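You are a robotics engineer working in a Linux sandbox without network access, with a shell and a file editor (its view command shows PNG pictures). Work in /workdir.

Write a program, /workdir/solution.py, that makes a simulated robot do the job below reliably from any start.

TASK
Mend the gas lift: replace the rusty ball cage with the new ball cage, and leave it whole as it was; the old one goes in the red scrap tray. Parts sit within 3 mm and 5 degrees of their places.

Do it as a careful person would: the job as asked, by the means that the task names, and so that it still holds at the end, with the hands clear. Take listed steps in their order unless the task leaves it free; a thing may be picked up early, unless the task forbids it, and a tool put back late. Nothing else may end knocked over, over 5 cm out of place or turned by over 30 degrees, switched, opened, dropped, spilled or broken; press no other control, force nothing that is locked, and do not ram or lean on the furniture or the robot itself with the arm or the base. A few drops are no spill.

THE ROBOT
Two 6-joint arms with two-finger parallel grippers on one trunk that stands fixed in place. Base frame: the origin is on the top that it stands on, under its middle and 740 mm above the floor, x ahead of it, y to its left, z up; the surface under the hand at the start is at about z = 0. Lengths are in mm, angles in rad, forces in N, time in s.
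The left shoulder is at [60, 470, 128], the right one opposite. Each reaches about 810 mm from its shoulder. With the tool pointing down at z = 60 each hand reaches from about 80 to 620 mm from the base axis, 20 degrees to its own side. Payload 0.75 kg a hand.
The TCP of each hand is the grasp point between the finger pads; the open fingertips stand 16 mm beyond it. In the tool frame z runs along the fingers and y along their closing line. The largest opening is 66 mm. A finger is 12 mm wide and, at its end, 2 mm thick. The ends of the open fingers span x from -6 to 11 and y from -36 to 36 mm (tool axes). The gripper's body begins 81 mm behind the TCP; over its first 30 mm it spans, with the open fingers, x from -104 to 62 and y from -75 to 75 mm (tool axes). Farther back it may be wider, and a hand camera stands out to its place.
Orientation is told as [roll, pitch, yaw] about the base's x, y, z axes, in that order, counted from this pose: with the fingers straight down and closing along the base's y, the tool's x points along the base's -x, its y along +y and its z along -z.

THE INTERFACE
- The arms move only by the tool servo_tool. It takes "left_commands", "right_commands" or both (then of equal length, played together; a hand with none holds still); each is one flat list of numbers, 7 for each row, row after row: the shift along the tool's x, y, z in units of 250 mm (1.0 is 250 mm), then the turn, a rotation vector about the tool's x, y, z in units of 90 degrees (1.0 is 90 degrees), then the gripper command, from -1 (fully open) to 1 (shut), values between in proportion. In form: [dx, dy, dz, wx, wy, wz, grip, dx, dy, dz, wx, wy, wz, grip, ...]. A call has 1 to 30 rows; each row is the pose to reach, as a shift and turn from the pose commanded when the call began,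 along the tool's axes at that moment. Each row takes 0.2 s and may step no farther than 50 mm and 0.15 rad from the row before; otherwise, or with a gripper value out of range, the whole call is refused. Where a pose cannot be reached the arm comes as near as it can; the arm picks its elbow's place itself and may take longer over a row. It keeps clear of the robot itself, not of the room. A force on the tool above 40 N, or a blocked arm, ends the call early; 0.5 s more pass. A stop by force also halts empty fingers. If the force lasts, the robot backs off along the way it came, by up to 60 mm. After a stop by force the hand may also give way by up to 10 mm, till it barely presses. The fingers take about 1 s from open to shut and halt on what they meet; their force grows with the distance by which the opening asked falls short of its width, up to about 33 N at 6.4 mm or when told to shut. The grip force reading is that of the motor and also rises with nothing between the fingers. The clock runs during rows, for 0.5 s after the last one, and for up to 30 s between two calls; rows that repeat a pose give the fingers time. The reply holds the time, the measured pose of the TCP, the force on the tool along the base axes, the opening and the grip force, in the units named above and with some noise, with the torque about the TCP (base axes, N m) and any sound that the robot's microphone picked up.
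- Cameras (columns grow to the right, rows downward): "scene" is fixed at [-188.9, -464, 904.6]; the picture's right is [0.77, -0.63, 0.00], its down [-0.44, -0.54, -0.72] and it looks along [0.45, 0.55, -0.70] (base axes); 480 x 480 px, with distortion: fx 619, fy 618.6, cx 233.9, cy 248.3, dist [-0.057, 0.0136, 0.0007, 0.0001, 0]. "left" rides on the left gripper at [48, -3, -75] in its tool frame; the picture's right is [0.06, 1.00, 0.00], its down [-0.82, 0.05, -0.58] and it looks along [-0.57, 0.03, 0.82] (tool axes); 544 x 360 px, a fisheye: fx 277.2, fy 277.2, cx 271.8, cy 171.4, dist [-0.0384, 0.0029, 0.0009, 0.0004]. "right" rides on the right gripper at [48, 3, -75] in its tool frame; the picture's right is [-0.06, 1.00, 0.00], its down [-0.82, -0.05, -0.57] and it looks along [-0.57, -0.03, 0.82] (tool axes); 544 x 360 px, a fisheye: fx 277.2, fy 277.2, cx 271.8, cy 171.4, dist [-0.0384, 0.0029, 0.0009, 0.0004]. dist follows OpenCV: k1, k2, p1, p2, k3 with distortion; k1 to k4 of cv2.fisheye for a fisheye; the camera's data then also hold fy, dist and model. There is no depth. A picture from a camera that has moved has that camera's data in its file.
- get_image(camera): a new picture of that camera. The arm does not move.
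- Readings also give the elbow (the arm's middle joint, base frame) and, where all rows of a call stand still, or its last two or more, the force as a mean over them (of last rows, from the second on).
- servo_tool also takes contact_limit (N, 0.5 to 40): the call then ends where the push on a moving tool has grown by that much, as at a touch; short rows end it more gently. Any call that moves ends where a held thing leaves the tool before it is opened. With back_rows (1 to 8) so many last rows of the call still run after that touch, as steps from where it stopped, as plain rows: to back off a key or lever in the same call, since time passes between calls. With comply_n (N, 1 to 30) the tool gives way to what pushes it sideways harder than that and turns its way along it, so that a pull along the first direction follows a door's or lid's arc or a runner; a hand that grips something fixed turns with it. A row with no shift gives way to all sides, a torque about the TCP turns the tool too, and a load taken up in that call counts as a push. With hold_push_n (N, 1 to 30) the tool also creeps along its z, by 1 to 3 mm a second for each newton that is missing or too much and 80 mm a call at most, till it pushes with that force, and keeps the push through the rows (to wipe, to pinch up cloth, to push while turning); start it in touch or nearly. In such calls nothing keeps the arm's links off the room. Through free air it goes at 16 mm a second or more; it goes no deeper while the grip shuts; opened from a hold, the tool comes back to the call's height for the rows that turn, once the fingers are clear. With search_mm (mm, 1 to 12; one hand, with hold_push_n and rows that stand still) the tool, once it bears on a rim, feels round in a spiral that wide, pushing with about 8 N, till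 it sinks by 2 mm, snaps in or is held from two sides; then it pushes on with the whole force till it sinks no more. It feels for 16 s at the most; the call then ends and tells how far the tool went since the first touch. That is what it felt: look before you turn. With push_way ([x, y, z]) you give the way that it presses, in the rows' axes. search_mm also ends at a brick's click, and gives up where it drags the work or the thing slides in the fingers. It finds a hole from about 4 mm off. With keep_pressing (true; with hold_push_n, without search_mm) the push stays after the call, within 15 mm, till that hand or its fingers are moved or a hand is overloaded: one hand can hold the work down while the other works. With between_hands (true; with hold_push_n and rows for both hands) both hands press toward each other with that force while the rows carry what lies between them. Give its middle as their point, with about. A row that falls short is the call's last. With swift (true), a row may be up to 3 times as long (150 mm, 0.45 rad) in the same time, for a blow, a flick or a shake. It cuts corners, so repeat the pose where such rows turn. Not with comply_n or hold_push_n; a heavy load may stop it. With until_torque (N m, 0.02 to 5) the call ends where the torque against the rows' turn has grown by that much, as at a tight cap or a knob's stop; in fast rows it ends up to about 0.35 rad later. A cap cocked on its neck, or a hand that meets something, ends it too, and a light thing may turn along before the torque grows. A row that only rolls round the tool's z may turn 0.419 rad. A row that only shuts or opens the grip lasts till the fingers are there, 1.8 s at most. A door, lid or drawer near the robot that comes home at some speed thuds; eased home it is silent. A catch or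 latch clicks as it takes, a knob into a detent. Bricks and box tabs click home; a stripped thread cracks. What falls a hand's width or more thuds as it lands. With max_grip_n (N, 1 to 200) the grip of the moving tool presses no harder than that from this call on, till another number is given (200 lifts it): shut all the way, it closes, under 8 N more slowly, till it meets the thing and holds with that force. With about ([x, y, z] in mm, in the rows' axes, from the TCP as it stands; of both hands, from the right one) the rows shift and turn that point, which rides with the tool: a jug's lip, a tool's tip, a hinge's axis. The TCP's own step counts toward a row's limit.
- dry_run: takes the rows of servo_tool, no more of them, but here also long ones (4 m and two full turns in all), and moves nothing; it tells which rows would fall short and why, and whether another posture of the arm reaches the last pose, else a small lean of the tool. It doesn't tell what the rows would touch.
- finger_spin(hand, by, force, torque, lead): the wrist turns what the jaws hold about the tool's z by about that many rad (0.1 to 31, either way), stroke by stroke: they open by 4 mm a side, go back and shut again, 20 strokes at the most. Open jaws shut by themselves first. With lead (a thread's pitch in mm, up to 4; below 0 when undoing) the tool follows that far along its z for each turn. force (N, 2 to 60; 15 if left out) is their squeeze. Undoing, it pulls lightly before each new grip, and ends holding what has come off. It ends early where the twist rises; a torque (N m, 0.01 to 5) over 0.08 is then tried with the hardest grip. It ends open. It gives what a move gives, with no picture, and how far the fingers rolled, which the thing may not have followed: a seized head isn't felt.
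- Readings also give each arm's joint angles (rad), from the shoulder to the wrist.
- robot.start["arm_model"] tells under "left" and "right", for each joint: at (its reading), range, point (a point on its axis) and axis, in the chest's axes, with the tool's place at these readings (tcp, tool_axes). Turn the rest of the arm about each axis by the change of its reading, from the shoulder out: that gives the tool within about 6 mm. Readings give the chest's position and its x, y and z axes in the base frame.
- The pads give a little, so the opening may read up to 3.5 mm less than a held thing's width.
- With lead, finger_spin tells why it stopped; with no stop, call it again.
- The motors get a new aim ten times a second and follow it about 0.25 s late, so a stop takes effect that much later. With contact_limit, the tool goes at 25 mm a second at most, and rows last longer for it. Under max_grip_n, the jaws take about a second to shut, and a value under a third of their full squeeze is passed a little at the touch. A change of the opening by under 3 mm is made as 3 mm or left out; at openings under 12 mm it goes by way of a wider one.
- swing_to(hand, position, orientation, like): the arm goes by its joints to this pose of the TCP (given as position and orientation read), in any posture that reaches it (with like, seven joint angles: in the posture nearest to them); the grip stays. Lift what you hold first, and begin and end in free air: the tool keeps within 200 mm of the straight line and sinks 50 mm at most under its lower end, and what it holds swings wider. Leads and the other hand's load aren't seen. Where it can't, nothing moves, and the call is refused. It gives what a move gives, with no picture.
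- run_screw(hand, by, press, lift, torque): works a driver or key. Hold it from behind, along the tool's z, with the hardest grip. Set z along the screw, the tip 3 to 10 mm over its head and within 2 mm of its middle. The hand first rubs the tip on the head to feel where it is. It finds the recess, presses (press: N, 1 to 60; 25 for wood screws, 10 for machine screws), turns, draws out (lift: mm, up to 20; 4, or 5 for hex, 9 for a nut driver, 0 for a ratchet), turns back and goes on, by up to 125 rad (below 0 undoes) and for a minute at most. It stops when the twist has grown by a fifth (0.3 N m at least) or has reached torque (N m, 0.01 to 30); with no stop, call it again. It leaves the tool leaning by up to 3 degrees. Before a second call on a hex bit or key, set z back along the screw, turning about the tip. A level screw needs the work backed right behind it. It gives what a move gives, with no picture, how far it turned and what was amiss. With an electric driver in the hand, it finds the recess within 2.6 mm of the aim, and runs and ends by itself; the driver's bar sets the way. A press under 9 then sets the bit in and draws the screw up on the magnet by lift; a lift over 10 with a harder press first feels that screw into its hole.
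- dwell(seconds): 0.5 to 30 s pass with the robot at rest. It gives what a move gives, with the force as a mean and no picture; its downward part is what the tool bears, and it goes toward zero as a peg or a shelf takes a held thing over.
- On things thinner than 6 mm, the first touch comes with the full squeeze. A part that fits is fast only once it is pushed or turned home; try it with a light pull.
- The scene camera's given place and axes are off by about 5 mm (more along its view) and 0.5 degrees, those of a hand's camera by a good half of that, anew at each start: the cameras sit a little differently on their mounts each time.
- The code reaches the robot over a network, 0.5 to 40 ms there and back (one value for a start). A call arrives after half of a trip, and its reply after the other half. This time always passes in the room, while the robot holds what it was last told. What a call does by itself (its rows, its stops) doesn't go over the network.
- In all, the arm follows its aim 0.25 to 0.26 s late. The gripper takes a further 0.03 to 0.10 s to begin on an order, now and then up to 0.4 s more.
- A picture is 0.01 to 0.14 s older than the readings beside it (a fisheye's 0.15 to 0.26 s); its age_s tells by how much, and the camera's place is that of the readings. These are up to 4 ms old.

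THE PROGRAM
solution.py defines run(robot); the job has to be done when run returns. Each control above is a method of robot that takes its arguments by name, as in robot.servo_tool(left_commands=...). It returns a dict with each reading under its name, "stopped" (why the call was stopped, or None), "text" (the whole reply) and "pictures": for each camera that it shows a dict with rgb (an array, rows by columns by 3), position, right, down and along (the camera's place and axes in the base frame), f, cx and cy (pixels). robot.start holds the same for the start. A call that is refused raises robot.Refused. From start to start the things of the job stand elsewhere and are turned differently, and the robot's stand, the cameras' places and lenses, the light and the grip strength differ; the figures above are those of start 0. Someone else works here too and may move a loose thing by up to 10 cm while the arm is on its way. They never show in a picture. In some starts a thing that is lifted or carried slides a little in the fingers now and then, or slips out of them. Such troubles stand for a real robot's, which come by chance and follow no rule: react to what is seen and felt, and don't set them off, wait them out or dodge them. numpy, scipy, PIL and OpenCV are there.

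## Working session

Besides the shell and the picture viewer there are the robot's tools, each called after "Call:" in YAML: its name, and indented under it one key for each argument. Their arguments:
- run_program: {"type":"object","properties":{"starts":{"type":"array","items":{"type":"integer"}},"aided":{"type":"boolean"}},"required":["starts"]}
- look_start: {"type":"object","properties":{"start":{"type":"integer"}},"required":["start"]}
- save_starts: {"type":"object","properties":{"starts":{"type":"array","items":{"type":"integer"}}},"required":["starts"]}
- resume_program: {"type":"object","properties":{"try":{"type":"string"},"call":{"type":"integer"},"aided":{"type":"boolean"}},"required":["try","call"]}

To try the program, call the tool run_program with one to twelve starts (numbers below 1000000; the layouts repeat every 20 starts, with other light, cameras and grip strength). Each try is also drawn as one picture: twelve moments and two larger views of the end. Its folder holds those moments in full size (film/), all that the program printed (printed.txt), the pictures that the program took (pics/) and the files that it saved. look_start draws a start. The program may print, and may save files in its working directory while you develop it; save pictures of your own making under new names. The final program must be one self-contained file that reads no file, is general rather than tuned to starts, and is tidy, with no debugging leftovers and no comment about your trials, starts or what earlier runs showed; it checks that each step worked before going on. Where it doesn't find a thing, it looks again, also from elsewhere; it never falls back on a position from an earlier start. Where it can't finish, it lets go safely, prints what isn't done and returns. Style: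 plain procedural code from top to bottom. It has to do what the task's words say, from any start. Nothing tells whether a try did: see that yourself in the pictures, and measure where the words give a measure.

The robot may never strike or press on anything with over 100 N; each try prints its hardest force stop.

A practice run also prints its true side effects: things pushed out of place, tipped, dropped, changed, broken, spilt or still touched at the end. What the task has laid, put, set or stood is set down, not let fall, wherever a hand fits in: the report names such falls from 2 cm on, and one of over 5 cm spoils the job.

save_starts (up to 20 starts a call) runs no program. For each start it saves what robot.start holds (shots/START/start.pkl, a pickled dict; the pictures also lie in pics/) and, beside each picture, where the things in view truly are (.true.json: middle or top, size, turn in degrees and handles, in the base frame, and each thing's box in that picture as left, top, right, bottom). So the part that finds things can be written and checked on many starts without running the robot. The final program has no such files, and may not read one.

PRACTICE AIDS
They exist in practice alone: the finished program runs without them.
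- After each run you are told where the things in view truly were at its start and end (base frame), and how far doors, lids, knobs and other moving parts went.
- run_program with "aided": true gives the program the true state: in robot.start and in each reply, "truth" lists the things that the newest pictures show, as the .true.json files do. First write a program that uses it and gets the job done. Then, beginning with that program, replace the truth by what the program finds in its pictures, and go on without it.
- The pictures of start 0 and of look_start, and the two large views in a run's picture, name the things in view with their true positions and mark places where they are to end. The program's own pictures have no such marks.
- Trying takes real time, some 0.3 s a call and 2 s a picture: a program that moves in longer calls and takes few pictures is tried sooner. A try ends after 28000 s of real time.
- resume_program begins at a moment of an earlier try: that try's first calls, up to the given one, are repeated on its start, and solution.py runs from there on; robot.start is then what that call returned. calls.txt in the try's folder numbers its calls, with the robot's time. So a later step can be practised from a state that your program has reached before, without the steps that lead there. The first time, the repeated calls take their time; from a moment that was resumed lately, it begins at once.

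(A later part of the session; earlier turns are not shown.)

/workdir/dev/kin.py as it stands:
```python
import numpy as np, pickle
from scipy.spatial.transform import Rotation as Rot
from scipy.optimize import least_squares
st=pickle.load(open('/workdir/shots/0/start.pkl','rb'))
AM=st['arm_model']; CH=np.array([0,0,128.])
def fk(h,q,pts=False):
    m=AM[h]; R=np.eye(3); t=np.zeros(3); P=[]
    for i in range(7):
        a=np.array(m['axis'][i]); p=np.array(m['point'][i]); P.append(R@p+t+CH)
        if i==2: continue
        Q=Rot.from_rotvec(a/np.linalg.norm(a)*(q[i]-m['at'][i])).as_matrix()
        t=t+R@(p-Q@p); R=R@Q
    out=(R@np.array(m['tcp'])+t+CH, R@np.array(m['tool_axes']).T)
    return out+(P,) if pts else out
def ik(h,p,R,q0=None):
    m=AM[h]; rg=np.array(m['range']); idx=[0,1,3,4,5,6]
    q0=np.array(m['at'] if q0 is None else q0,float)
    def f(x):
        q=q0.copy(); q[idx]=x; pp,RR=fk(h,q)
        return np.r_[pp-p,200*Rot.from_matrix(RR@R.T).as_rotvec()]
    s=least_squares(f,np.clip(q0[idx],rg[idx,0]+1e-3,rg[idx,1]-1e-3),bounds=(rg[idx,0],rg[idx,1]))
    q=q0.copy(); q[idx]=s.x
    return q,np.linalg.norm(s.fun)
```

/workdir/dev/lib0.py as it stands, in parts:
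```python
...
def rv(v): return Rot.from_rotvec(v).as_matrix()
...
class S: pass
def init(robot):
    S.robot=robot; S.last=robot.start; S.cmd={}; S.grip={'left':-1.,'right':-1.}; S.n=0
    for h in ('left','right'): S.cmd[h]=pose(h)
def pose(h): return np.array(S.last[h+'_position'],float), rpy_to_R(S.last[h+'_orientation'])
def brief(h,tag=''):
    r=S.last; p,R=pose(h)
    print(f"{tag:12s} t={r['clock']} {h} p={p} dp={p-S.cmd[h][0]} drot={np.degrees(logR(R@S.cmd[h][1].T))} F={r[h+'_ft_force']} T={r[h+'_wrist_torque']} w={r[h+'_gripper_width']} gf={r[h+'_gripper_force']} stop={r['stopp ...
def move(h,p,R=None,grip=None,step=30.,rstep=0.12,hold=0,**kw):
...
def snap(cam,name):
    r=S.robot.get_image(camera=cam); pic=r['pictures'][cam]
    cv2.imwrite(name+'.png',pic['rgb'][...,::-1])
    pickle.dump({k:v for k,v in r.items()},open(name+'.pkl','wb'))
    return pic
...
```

```bash
cd /workdir; cat >> dev/lib0.py <<'EOF'
def tool(azim,elev,roll=0):
    """fingers point along azimuth (deg), dipping elev deg below level; camera below/inside; then rolled about z"""
    a,e=np.radians([azim,elev])
    z=np.array([np.cos(a)*np.cos(e),np.sin(a)*np.cos(e),-np.sin(e)])
    y=np.array([-np.sin(a),np.cos(a),0.])
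    return np.column_stack([np.cross(y,z),y,z])@rv([0,0,np.radians(roll)])
def Kmat(c): return np.array([[c['f'],0,c['cx']],[0,c['fy'],c['cy']],[0,0,1.]])
def camR(c): return np.column_stack([c['right'],c['down'],c['along']])
def rays_cam(c,px):
    px=np.asarray(px,float).reshape(-1,1,2)
    if c['model']=='fisheye':
        d=(px[:,0]-[c['cx'],c['cy']])/[c['f'],c['fy']]; rd=np.linalg.norm(d,axis=1)+1e-12; th=rd.copy(); k=c['dist']
        for _ in range(8): th=rd/(1+k[0]*th**2+k[1]*th**4+k[2]*th**6+k[3]*th**8)
        return np.c_[d/rd[:,None]*np.sin(th)[:,None],np.cos(th)]
    u=cv2.undistortPoints(px,Kmat(c),np.array(c['dist'],float))[:,0]
    v=np.c_[u,np.ones(len(u))]; return v/np.linalg.norm(v,axis=1)[:,None]
def rays(c,px): return rays_cam(c,px)@camR(c).T
def proj_cam(c,X):
    X=np.asarray(X,float); k=c['dist']
    if c['model']=='fisheye':
        r=np.hypot(X[...,0],X[...,1])+1e-12; th=np.arctan2(r,X[...,2]); s=th*(1+k[0]*th**2+k[1]*th**4+k[2]*th**6+k[3]*th**8)/r
        return np.stack([X[...,0]*s*c['f']+c['cx'],X[...,1]*s*c['fy']+c['cy']],-1)
    x=X[...,0]/X[...,2]; y=X[...,1]/X[...,2]; r2=x*x+y*y; s=1+k[0]*r2+k[1]*r2**2+k[4]*r2**3
    return np.stack([(x*s+2*k[2]*x*y+k[3]*(r2+2*x*x))*c['f']+c['cx'],(y*s+k[2]*(r2+2*y*y)+2*k[3]*x*y)*c['fy']+c['cy']],-1)
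def proj(c,X): return proj_cam(c,(np.asarray(X,float)-c['position'])@camR(c))
def on_plane(c,px,z):
    d=rays(c,px); return c['position']+d*((z-c['position'][2])/d[:,2])[:,None]
EOF
cat > /tmp/t.py <<'EOF'
import sys; sys.path.insert(0,'/workdir/dev')
from lib0 import *; from kin import *
c=st['pictures']['scene']
print(on_plane(c,[[249,232],[403,355]],0)); print(on_plane(c,[[307,104]],265))
print(on_plane(c,[[181,345],[198,364],[215,380],[236,403]],22))
print(on_plane(c,[[158,349],[189,331],[259,403],[228,426]],9))
print(on_plane(c,[[290,407],[385,418],[341,457]],8))
print(on_plane(c,[[135,455]],20))
for h,p,R in [('left',[420,220,200],tool(0,55)),('left',[420,100,200],tool(0,55)),('left',[430,0,200],tool(-10,55)),('left',[400,220,120],tool(0,60)),('left',[400,100,120],tool(0,60)),('left',[400,0,120],tool(-10,60))]:
    q,e=ik(h,np.array(p,float),R); print(h,p,q,round(e,1))
EOF
python3 /tmp/t.py
```

```text
[[ 456.34  271.13    0.  ]
 [ 459.67 -149.92    0.  ]]
[[594.1  264.87 265.  ]]
[[158.08 105.84  22.  ]
 [156.94  54.61  22.  ]
 [159.48  10.62  22.  ]
 [158.58 -45.9   22.  ]]
[[126.3  133.01   9.  ]
 [193.07 130.63   9.  ]
 [193.08 -63.89   9.  ]
 [126.79 -64.3    9.  ]]
[[ 227.97 -101.63    8.  ]
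 [ 333.23 -215.48    8.  ]
 [ 228.48 -217.01    8.  ]]
[[-18.77 -17.65  20.  ]]
left [420, 220, 200] [ 0.79 -0.01  0.    1.8  -0.52  0.97  1.01] 0.0
left [420, 100, 200] [ 0.98  0.3   0.    1.38 -0.55  1.15  1.13] 0.0
left [430, 0, 200] [ 1.05  0.6   0.    0.89 -0.48  1.26  0.93] 0.0
left [400, 220, 120] [ 0.81  0.06  0.    1.97 -0.52  0.81  1.11] 0.0
left [400, 100, 120] [ 0.99  0.34  0.    1.56 -0.52  1.    1.23] 0.0
left [400, 0, 120] [ 1.08  0.59  0.    1.14 -0.46  1.11  1.05] 0.0
```

```bash
cd /workdir; cat > dev/e1.py <<'EOF'
def run(robot):
    init(robot)
    n=np.array([-.89,0,.456]); u=np.array([.456,0,.89])
    move('left',[330,330,330],tool(0,70)); brief('left','a')
    k=0
    for s,y,az in [(230,190,0),(230,60,0),(230,-30,-20),(130,-10,-20),(130,70,0),(130,190,0)]:
        p=np.array([458,y,0])+u*s+n*60
        move('left',p,tool(az,55),hold=2); brief('left',f'leaf{k}')
        if k==0: print(S.last['text']); print(S.last.keys(), S.last['pictures'].keys())
        snap('left',f'leaf{k}'); k+=1
    move('left',[300,200,200],tool(-40,90))
    move('left',[160,90,90],tool(-77,90),hold=2); brief('left','pegs'); snap('left','peg0')
    move('left',[160,20,60],tool(-77,90),hold=2); brief('left','pegs'); snap('left','peg1')
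    move('right',[287,-157,320],tool(54,90),hold=2); brief('right','cap'); snap('right','cap0')
    move('right',[287,-157,290],tool(54,90),hold=2); brief('right','cap'); snap('right','cap1')
    snap('scene','sc')
EOF
cat dev/lib0.py dev/e1.py > solution.py
```

```text
(no output)
```

Call:
run_program:
  starts: [0]
  aided: true

```text
start 0: the program ran to its end; ended at 23 s after 23 calls; force stops 0; side effects: none; picture: runs/002_start0/film.png
truly, at the start (base frame, mm): new ball cage middle [167.0, 12.0, 22.0], turned -90.0 degrees; outer column middle [287.0, -157.0, 153.0], turned -90.0 degrees; column end cap middle [287.0, -157.0, 243.0], turned -90.0 degrees; red scrap tray top [313.0, -16.0, 4.0], turned -108.0 degrees; arm pad middle [342.0, 378.0, 37.0], turned -90.0 degrees; pad plate middle [420.0, 378.0, 21.0], turned -90.0 degrees; armrest leaflet middle [566.0, 533.0, 133.0], turned -90.0 degrees; armrest column middle [367.0, 764.0, 105.0], turned -90.0 degrees; height trigger middle [227.0, 738.0, 31.0], turned -90.0 degrees; post collar middle [292.0, 778.0, 24.0], turned -90.0 degrees
truly, at the end (base frame, mm): new ball cage middle [167.0, 12.0, 22.0], turned -90.0 degrees; outer column middle [287.0, -157.0, 153.0], turned -90.0 degrees; column end cap middle [287.0, -157.0, 243.0], turned -90.0 degrees; red scrap tray top [313.0, -16.0, 4.0], turned -108.0 degrees; scrap tray middle [313.0, -16.0, 14.0], turned -108.0 degrees; gas lift leaflet middle [556.0, 63.0, 133.0], turned -90.0 degrees; arm pad middle [342.0, 378.0, 37.0], turned -90.0 degrees; pad plate middle [420.0, 378.0, 21.0], turned -90.0 degrees
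w: [165.0, 381.9, 400.9]
right_position: [300.8, -469.7, 326.6]
right_orientation: [0.0, 0.005, 0.004]
right_ft_force: [-0.6, -0.3, -0.2]
right_mean force: [-0.42, 0.3, -0.55]
right_wrist_torque: [-0.02, 0.02, 0.0]
right_gripper_width: 65.9
right_gripper_force: 0.0
right_joint angles: [0.0, -0.337, 0.0, 1.583, 0.0, 1.901, -0.003]
right_elbow: [17.0, -470.0, 431.1]
left joints allow a turn about the tool's z of: [3.84, -2.269]
chest position: [0.0, -0.0, 127.8]
chest axes: [[1.0, 0.0, 0.0], [0.0, 1.0, 0.0], [0.0, 0.0, 1.0]]
dict_keys(['stopped', 'text', 'clock', 'left_position', 'left_orientation', 'left_ft_force', 'left_mean force', 'left_wrist_torque', 'left_gripper_width', 'left_gripper_force', 'left_joint angles', 'left_elbow', 'right_position', 'right_orientation', 'right_ft_force', 'right_mean force', 'right_wrist_torque', 'right_gripper_width', 'right_gripper_force', 'right_joint angles', 'right_elbow', "left joints allow a turn about the tool's z of", 'chest position', 'chest axes', 'truth', 'pictures']) dict_keys([])
leaf1        t=6.2 left p=[510.1  60.1 229.4] dp=[ 0.62  0.1  -2.66] drot=[0.75 0.22 0.35] F=[-10.6, 15.4, -8.5] T=[-0.17, -0.08, -0.08] w=65.9 gf=0.1 stop=None
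leaf2        t=7.3 left p=[510.7  31.6 220.1] dp=[  1.22  61.6  -11.96] drot=[ 2.09  0.54 13.27] F=[-0.3, 1.9, 0.3] T=[0.16, 0.08, 0.09] w=65.9 gf=0.1 stop=None
leaf3        t=9.2 left p=[461.6  40.6 119.3] dp=[ -2.28  50.6  -23.76] drot=[ 2.55  1.01 13.49] F=[9.6, -12.8, 0.5] T=[0.09, 0.13, 0.13] w=65.9 gf=0.0 stop=None
leaf4        t=10.8 left p=[441.9 114.  124.5] dp=[-21.98  44.   -18.56] drot=[ 1.92  0.71 12.89] F=[7.3, -9.7, -0.5] T=[-0.2, -0.01, -0.12] w=65.9 gf=0.0 stop=None
leaf5        t=12.6 left p=[413.6 232.6 132.7] dp=[-50.28  42.6  -10.36] drot=[ 1.4   0.66 13.44] F=[5.9, -8.8, -0.4] T=[0.09, 0.12, 0.2] w=65.9 gf=0.1 stop=None
pegs         t=17.1 left p=[142.2  71.1  86.4] dp=[-17.8 -18.9  -3.6] drot=[ 0.93 -0.7  13.68] F=[-1.3, 9.0, -0.9] T=[0.2, 0.09, 0.06] w=65.9 gf=0.1 stop=None
pegs         t=18.6 left p=[158.6   1.9  55.4] dp=[ -1.4 -18.1  -4.6] drot=[ 0.58 -0.77 13.51] F=[-1.7, 10.7, -0.3] T=[-0.21, 0.0, 0.02] w=65.9 gf=0.2 stop=None
cap          t=21.8 right p=[ 285.8 -158.4  318.4] dp=[-1.2 -1.4 -1.6] drot=[-0.36 -0.3  -0.2 ] F=[-5.1, -7.1, -7.6] T=[0.18, -0.14, -0.01] w=65.9 gf=0.1 stop=None
cap          t=22.9 right p=[ 288.8 -154.   279.2] dp=[  1.8   3.  -10.8] drot=[-1.73  0.55 -0.08] F=[5.8, 9.1, 5.3] T=[-0.19, 0.16, -0.04] w=65.9 gf=0.0 stop=None
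```

```bash
cd /workdir/runs/002_start0; ls . pics | head -60; head -30 printed.txt; cat calls.txt | cut -c1-200 | head -30; python3 -c "
import cv2,numpy as np
ims=[cv2.resize(cv2.imread(f'leaf{i}.png')[:,72:472],None,fx=1.6,fy=1.6,interpolation=cv2.INTER_CUBIC) for i in range(6)]
cv2.imwrite('/workdir/v/a.png',np.vstack([np.hstack(ims[:3]),np.hstack(ims[3:])])[::-1,::-1])
ims=[cv2.imread(f'{i}.png') for i in ['peg0','peg1','cap0','cap1']]
cv2.imwrite('/workdir/v/b.png',np.vstack([np.hstack(ims[:2]),np.hstack(ims[2:])]))
"
```

```text
.:
calls.txt
cap0.pkl
cap0.png
cap1.pkl
cap1.png
film
film.png
leaf0.pkl
leaf0.png
leaf1.pkl
leaf1.png
leaf2.pkl
leaf2.png
leaf3.pkl
leaf3.png
leaf4.pkl
leaf4.png
leaf5.pkl
leaf5.png
peg0.pkl
peg0.png
peg1.pkl
peg1.png
pics
printed.txt
sc.pkl
sc.png
solution.py

pics:
000_left.json
000_left.png
000_right.json
000_right.png
000_scene.json
000_scene.png
003_left.json
003_left.png
006_left.json
006_left.png
008_left.json
008_left.png
010_left.json
010_left.png
012_left.json
012_left.png
015_left.json
015_left.png
018_left.json
018_left.png
021_left.json
021_left.png
023_right.json
023_right.png
025_right.json
025_right.png
026_scene.json
026_scene.png
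a            t=1.5 left p=[327.6 332.2 332.2] dp=[-2.4  2.2  2.2] drot=[0.22 0.   0.19] F=[-1.2, 1.6, 0.4] T=[0.07, 0.17, 0.02] w=65.9 gf=0.1 stop=None
leaf0        t=4.3 left p=[508.7 192.  229.8] dp=[-0.78  2.   -2.26] drot=[0.75 0.39 0.24] F=[-7.5, 7.8, -5.4] T=[-0.04, 0.09, -0.01] w=65.9 gf=0.0 stop=None
clock: 4.3
left_position: [508.7, 192.0, 229.8]
left_orientation: [0.016, -0.604, -0.005]
left_ft_force: [-7.5, 7.8, -5.4]
left_mean force: [-7.38, 7.05, -4.09]
left_wrist_torque: [-0.04, 0.09, -0.01]
left_gripper_width: 65.9
left_gripper_force: 0.0
left_joint angles: [0.696, 0.271, 0.0, 1.325, -0.431, 1.108, 0.805]
left_elbow: [165.0, 381.9, 400.9]
right_position: [300.8, -469.7, 326.6]
right_orientation: [0.0, 0.005, 0.004]
right_ft_force: [-0.6, -0.3, -0.2]
right_mean force: [-0.42, 0.3, -0.55]
right_wrist_torque: [-0.02, 0.02, 0.0]
right_gripper_width: 65.9
right_gripper_force: 0.0
right_joint angles: [0.0, -0.337, 0.0, 1.583, 0.0, 1.901, -0.003]
right_elbow: [17.0, -470.0, 431.1]
left joints allow a turn about the tool's z of: [3.84, -2.269]
chest position: [0.0, -0.0, 127.8]
chest axes: [[1.0, 0.0, 0.0], [0.0, 1.0, 0.0], [0.0, 0.0, 1.0]]
dict_keys(['stopped', 'text', 'clock', 'left_position', 'left_orientation', 'left_ft_force', 'left_mean force', 'left_wrist_torque', 'left_gripper_width', 'left_gripper_force', 'left_joint angles', 'left_elbow', 'right_position', 'right_orientation', 'right_ft_force', 'right_mean force', 'right_wrist_torque', 'right_gripper_width', 'right_gripper_force', 'right_joint angles', 'right_elbow', "left joints allow a turn about the tool's z of", 'chest position', 'chest axes', 'truth', 'pictures']) dict_keys([])
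leaf1        t=6.2 left p=[510.1  60.1 229.4] dp=[ 0.62  0.1  -2.66] drot=[0.75 0.22 0.35] F=[-10.6, 15.4, -8.5] T=[-0.17, -0.08, -0.08] w=65.9 gf=0.1 stop=None
leaf2        t=7.3 left p=[510.7  31.6 220.1] dp=[  1.22  61.6  -11.96] drot=[ 2.09  0.54 13.27] F=[-0.3, 1.9, 0.3] T=[0.16, 0.08, 0.09] w=65.9 gf=0.1 stop=None
leaf3        t=9.2 left p=[461.6  40.6 119.3] dp=[ -2.28  50.6  -23.76] drot=[ 2.55  1.01 13.49] F=[9.6, -12.8, 0.5] T=[0.09, 0.13, 0.13] w=65.9 gf=0.0 stop=None
leaf4        t=10.8 left p=[441.9 114.  124.5] dp=[-21.98  44.   -18.56] drot=[ 1.92  0.71 12.89] F=[7.3, -9.7, -0.5] T=[-0.2, -0.01, -0.12] w=65.9 gf=0.0 stop=None
leaf5        t=12.6 left p=[413.6 232.6 132.7] dp=[-50.28  42.6  -10.36] drot=[ 1.4   0.66 13.44] F=[5.9, -8.8, -0.4] T=[0.09, 0.12, 0.2] w=65.9 gf=0.1 stop=None
1 1.5 s servo_tool
2 4.3 s servo_tool
3 4.3 s get_image
4 6.2 s servo_tool
5 6.3 s get_image
6 7.3 s servo_tool
7 7.3 s get_image
8 9.2 s servo_tool
9 9.2 s get_image
10 10.8 s servo_tool
11 10.8 s get_image
12 12.6 s servo_tool
13 12.6 s get_image
14 14.7 s servo_tool
15 17.1 s servo_tool
16 17.1 s get_image
17 18.6 s servo_tool
18 18.6 s get_image
19 21.8 s servo_tool
20 21.8 s get_image
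21 22.9 s servo_tool
22 23.0 s get_image
23 23.0 s get_image
```

View /workdir/v/a.png

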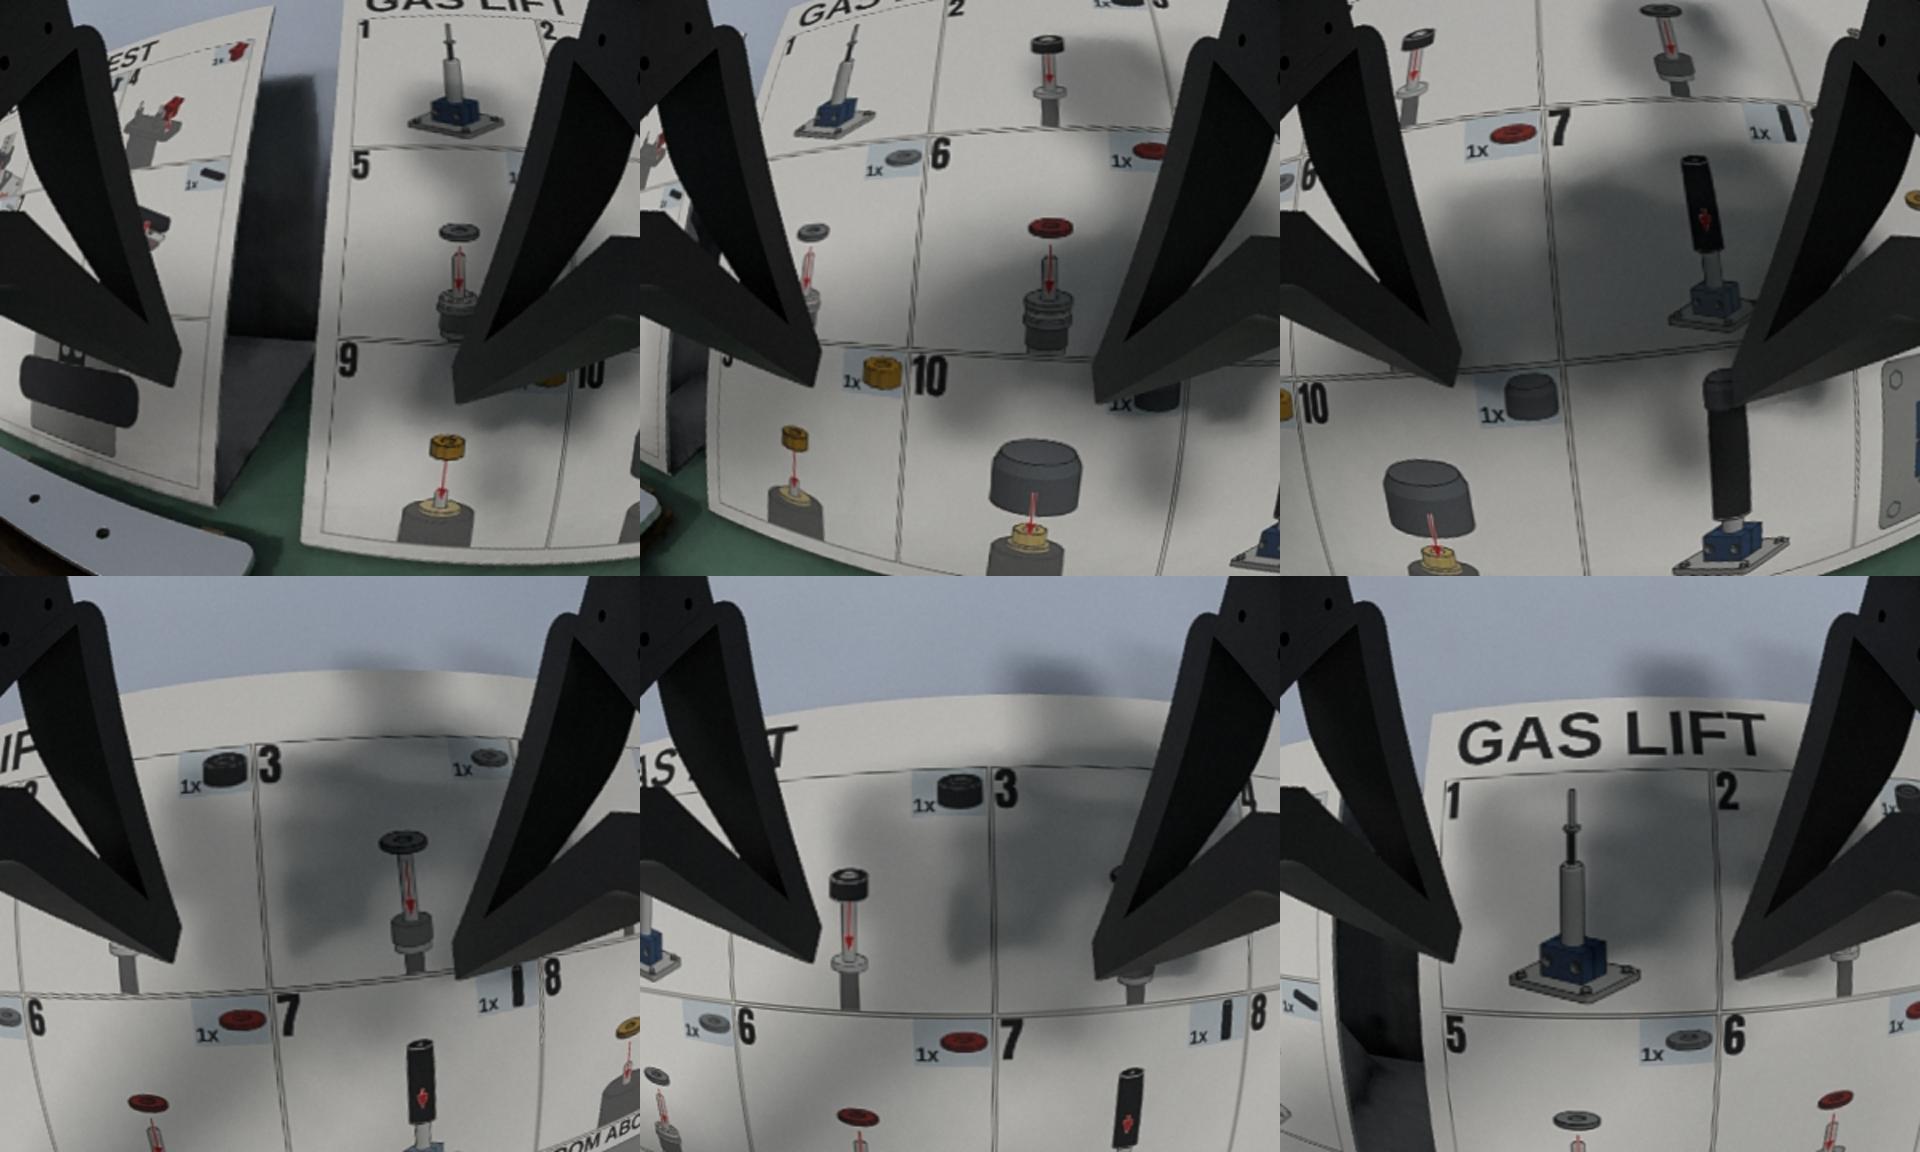

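View /workdir/v/b.png

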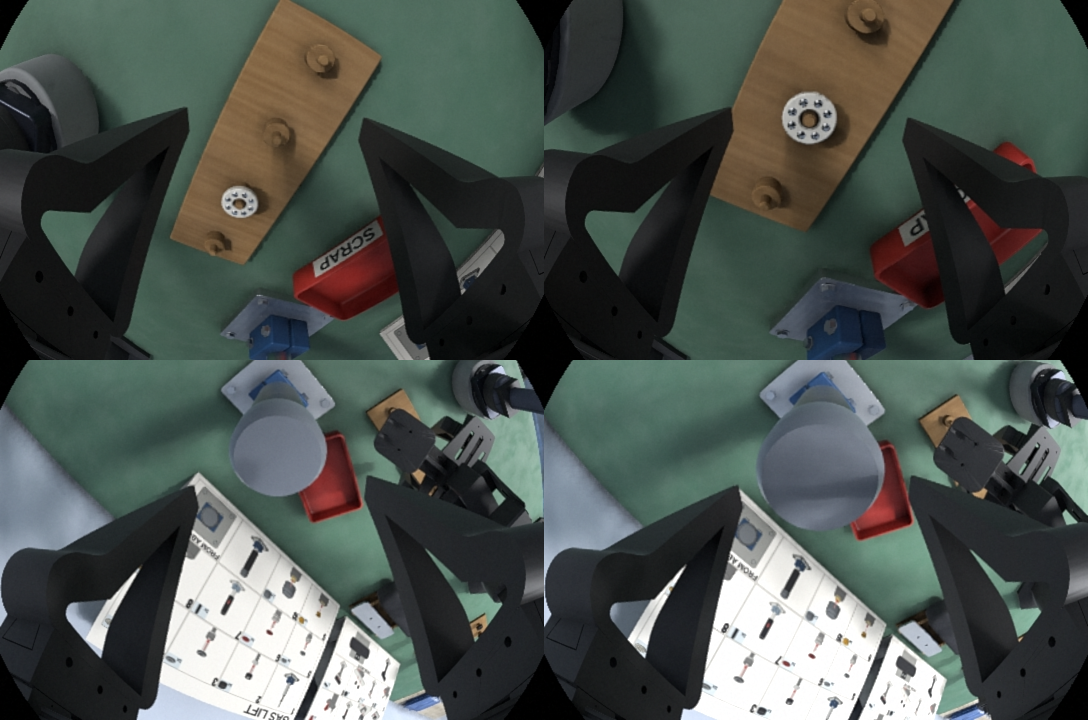

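```bash
cd /workdir
cat > /tmp/t.py <<'EOF'
import sys,json; sys.path.insert(0,'/workdir/dev')
from lib0 import *
r=pickle.load(open('/workdir/runs/002_start0/peg1.pkl','rb')); print(r.keys()); print(r['truth']); print(r['text'][-600:])
for i in range(8):
  s=pickle.load(open(f'/workdir/shots/{i}/start.pkl','rb'))
  for cam in ['left','scene']:
    c=s['pictures'][cam]; out=[]
    for t in json.load(open(f'/workdir/shots/{i}/pics/000_{cam}.true.json'))['things']:
        if 'box' in t and t['name'] in('new ball cage','height trigger','post collar','pad plate','column end cap'):
            b=t['box']; out.append(np.array([(b[0]+b[2])/2,(b[1]+b[3])/2])-proj(c,t['centre']))
    print(i,cam,*out)
EOF
python3 /tmp/t.py
```

```text
dict_keys(['stopped', 'text', 'taken', 'truth', 'pictures'])
[{'name': 'new ball cage', 'centre': [167.0, 12.0, 22.0], 'size': [24.0, 24.0, 6.0], 'yaw': -90.0, 'tilt': 0, 'foot_top_z': [19.0, 25.0]}, {'name': 'outer column', 'centre': [287.0, -157.0, 153.0], 'size': [50.0, 50.0, 160.0], 'yaw': -90.0, 'tilt': 0, 'foot_top_z': [73.0, 233.0]}, {'name': 'column end cap', 'centre': [287.0, -157.0, 243.0], 'size': [54.0, 54.0, 35.0], 'yaw': -90.0, 'tilt': 0, 'foot_top_z': [225.0, 260.0]}, {'name': 'red scrap tray', 'top': [313.0, -16.0, 4.0], 'size': [120.0, 80.0], 'yaw': -108.0}, {'name': 'scrap tray', 'centre': [313.0, -16.0, 14.0], 'size': [130.0, 90.0, 28.0], 'yaw': -108.0, 'tilt': 0, 'foot_top_z': [0.0, 28.0]}, {'name': 'gas lift leaflet', 'centre': [556.0, 63.0, 133.0], 'size': [420.0, 193.0, 265.0], 'yaw': -90.0, 'tilt': 0, 'foot_top_z': [0.0, 265.0]}, {'name': 'arm pad', 'centre': [342.0, 378.0, 37.0], 'size': [224.0, 58.0, 38.0], 'yaw': -90.0, 'tilt': 0, 'foot_top_z': [18.0, 56.0]}, {'name': 'pad plate', 'centre': [420.0, 378.0, 21.0], 'size':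 [190.0, 42.0, 5.0], 'yaw': -90.0, 'tilt': 0, 'foot_top_z': [18.0, 23.0]}]
taken
0 left [ 2.15 19.99] [21.67 16.99] [-2.3  6. ] [-2.01  4.73]
0 scene [-2.47  3.47] [-1.9  4.6] [-1.01  3.94] [-2.13  0.37] [-2.    3.02]
1 left [-12.73  -3.19] [ 2.8  -5.37] [-17.01  -0.76] [-19.48  -3.8 ]
1 scene [-0.21 -1.94] [0.2  1.73] [ 2.36 -0.18] [ 1.13 -5.17] [ 1.75 -2.01]
2 left [ 4.95 -9.55] [ 7.57 -5.09]
2 scene [-1.74 -1.52] [-2.73 -1.6 ]
3 left [-5.12 -5.05] [-6.22 -0.98] [-0.98  3.42] [-4.75  3.68]
3 scene [-3.    4.54] [-2.84  5.39] [ 28.29 -15.13]
4 left [ 0.77 -5.49] [-8.77  6.28]
4 scene [ 1.32 10.77] [ 0.69 11.93] [ 28.82 -29.73]
5 left [-3.26 11.63] [2.31 4.91] [-0.39 -4.16]
5 scene [0.37 4.96] [0.28 5.85] [-0.59  0.36]
6 left [ 11.41 -11.51] [15.94 -4.21] [8.25 8.01] [5.1 7.1]
6 scene [ 3.46 -0.87] [ 2.94 -0.02] [-14.27  12.32]
7 left [ -8.93 -11.77] [ 2.47 -0.1 ] [-9.98  9.14] [-14.54   7.84]
7 scene [3.41 0.74] [4.5  1.24] [-8.49 14.14]
```

```bash
cd /workdir; python3 -c "
import pickle,cv2,numpy as np
ims=[cv2.resize(pickle.load(open(f'shots/{i}/start.pkl','rb'))['pictures']['scene']['rgb'][...,::-1],(330,330),interpolation=cv2.INTER_AREA) for i in range(6,20)]
ims.append(ims[0]*0)
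cv2.imwrite(f'v/a.png',np.vstack([np.hstack(ims[k*5:k*5+5]) for k in range(3)]))
"
```

```text
(no output)
```

View /workdir/v/a.png

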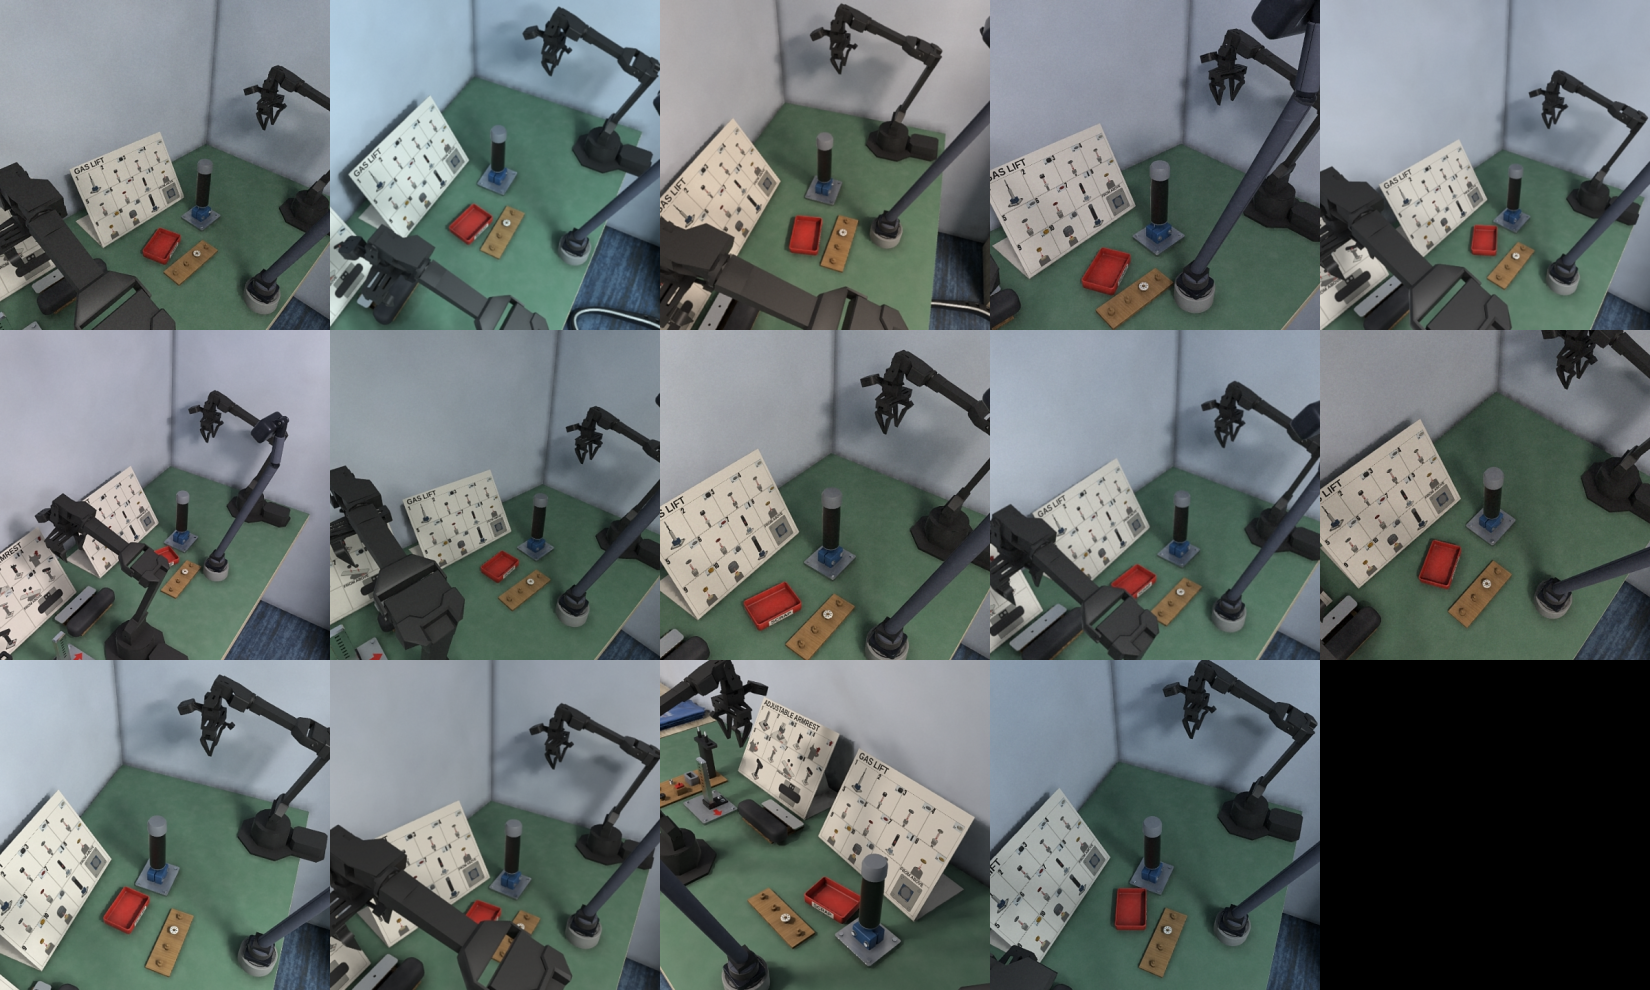

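```bash
cd /workdir; cat > dev/e2.py <<'EOF'
def run(robot):
    init(robot); h='right'; L=[]
    def log(tag): L.append((tag,S.cmd[h],pose(h),S.last[h+'_joint angles'],S.last[h+'_ft_force'],S.last['clock']))
    P=np.array([287,-157,310.]); R=tool(54,90)
    move(h,P,R,hold=2); log('arr')
    for k in range(3): move(h,P,R,hold=2); log('hold')
    for ax in range(3):
        for d in [2,4,6,8,10,12,10,8,6,4,2,0,-2,-4,-6,-8,-10,-12,-8,-4,0]:
            e=np.zeros(3); e[ax]=d
            move(h,P+e,R); log(f'ax{ax}')
    for ax in range(3):
        for d in [1,2,3,4,3,2,1,0,-1,-2,-3,-4,-2,0]:
            e=np.zeros(3); e[ax]=np.radians(d)
            move(h,P,R@rv(e)); log(f'rot{ax}')
    pickle.dump(L,open('L.pkl','wb'))
    move(h,[400,-100,450],R); print(S.last['text'])
    print(robot.dry_run(right_commands=[0,0,-.5,0,0,0,-1]))
EOF
cat dev/lib0.py dev/e2.py > solution.py
```

```text
(no output)
```

Call:
run_program:
  starts: [0]

```text
start 0: the program ran to its end; ended at 85 s after 111 calls; force stops 0; side effects: none; picture: runs/003_start0/film.png
truly, at the start (base frame, mm): new ball cage middle [167.0, 12.0, 22.0], turned -90.0 degrees; outer column middle [287.0, -157.0, 153.0], turned -90.0 degrees; column end cap middle [287.0, -157.0, 243.0], turned -90.0 degrees; red scrap tray top [313.0, -16.0, 4.0], turned -108.0 degrees; arm pad middle [342.0, 378.0, 37.0], turned -90.0 degrees; pad plate middle [420.0, 378.0, 21.0], turned -90.0 degrees; armrest leaflet middle [566.0, 533.0, 133.0], turned -90.0 degrees; armrest column middle [367.0, 764.0, 105.0], turned -90.0 degrees; height trigger middle [227.0, 738.0, 31.0], turned -90.0 degrees; post collar middle [292.0, 778.0, 24.0], turned -90.0 degrees
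truly, at the end (base frame, mm): new ball cage middle [167.0, 12.0, 22.0], turned -90.0 degrees; outer column middle [287.0, -157.0, 153.0], turned -90.0 degrees; column end cap middle [287.0, -157.0, 243.0], turned -90.0 degrees; red scrap tray top [313.0, -16.0, 4.0], turned -108.0 degrees; arm pad middle [342.0, 378.0, 37.0], turned -90.0 degrees; pad plate middle [420.0, 378.0, 21.0], turned -90.0 degrees; armrest leaflet middle [566.0, 533.0, 133.0], turned -90.0 degrees; scrap tray middle [313.0, -16.0, 14.0], turned -108.0 degrees; armrest column middle [367.0, 764.0, 105.0], turned -90.0 degrees; gas lift leaflet middle [556.0, 63.0, 133.0], turned -90.0 degrees; height trigger middle [227.0, 738.0, 31.0], turned -90.0 degrees; post collar middle [292.0, 778.0, 24.0], turned -90.0 degrees
clock: 85.2
left_position: [300.0, 469.3, 326.0]
left_orientation: [0.002, 0.007, 0.0]
left_ft_force: [-1.6, 0.3, 0.0]
left_wrist_torque: [0.05, 0.02, 0.0]
left_gripper_width: 65.9
left_gripper_force: 0.1
left_joint angles: [0.005, -0.337, 0.0, 1.587, -0.002, 1.901, 0.003]
left_elbow: [16.9, 470.0, 430.9]
right_position: [320.4, -138.6, 351.2]
right_orientation: [-0.009, 0.0, 0.941]
right_ft_force: [-8.5, -10.1, -9.8]
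right_wrist_torque: [0.2, -0.11, -0.01]
right_gripper_width: 65.9
right_gripper_force: 0.0
right_joint angles: [0.909, 0.422, 0.0, 0.531, -0.012, 2.19, -0.04]
right_elbow: [169.0, -330.0, 377.0]
right hand out of reach, approached as far as the arm can: row 3 (row 3: joint 5 at its end (1 is at the shoulder); short by 24.0 mm and 0.0 rad)
right joints allow a turn about the tool's z of: [2.967, -2.967]
chest position: [0.0, -0.0, 127.8]
chest axes: [[1.0, 0.0, 0.0], [0.0, 1.0, 0.0], [0.0, 0.0, 1.0]]
{'stopped': None, 'text': 'right hand would fall short: row 1 (row 1: joint 5 at its end (1 is at the shoulder); short by 124.0 mm and 0.0 rad; no clear posture reaches the last pose from here)', 'right hand would fall short': 'row 1 (row 1: joint 5 at its end (1 is at the shoulder); short by 124.0 mm and 0.0 rad; no clear posture reaches the last pose from here)', 'pictures': {}}
```

```bash
cd /workdir; cat > /tmp/t.py <<'EOF'
import sys,json; sys.path.insert(0,'/workdir/dev')
from lib0 import *; from kin import *
import matplotlib; matplotlib.use('Agg'); import matplotlib.pyplot as plt
L=pickle.load(open('/workdir/runs/003_start0/L.pkl','rb'))
qc=np.array([ik('right',*l[1],l[3])[0] for l in L]); qm=np.array([ik('right',*l[2],l[3])[0] for l in L]); qr=np.array([l[3] for l in L])
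print(np.abs(qm-qr).max(0)*1000,(qm-qr).mean(0)*1000)
fig,ax=plt.subplots(9,1,figsize=(14,13))
for k,j in enumerate([0,1,3,4,5,6]):
    ax[k].plot((qc[:,j]-qc[0,j])*1000,'.-'); ax[k].plot((qm[:,j]-qc[0,j])*1000,'.-'); ax[k].grid(); ax[k].set_ylabel(f'j{j} mrad')
for k in range(3):
    ax[6+k].plot([l[1][0][k] for l in L],'.-'); ax[6+k].plot([l[2][0][k] for l in L],'.-'); ax[6+k].grid()
plt.tight_layout(); plt.savefig('/workdir/v/a.png',dpi=90)
EOF
python3 /tmp/t.py
```

```text
Traceback (most recent call last):
  File "/tmp/t.py", line 3, in <module>
    import matplotlib; matplotlib.use('Agg'); import matplotlib.pyplot as plt
    ^^^^^^^^^^^^^^^^^
ModuleNotFoundError: No module named 'matplotlib'
```

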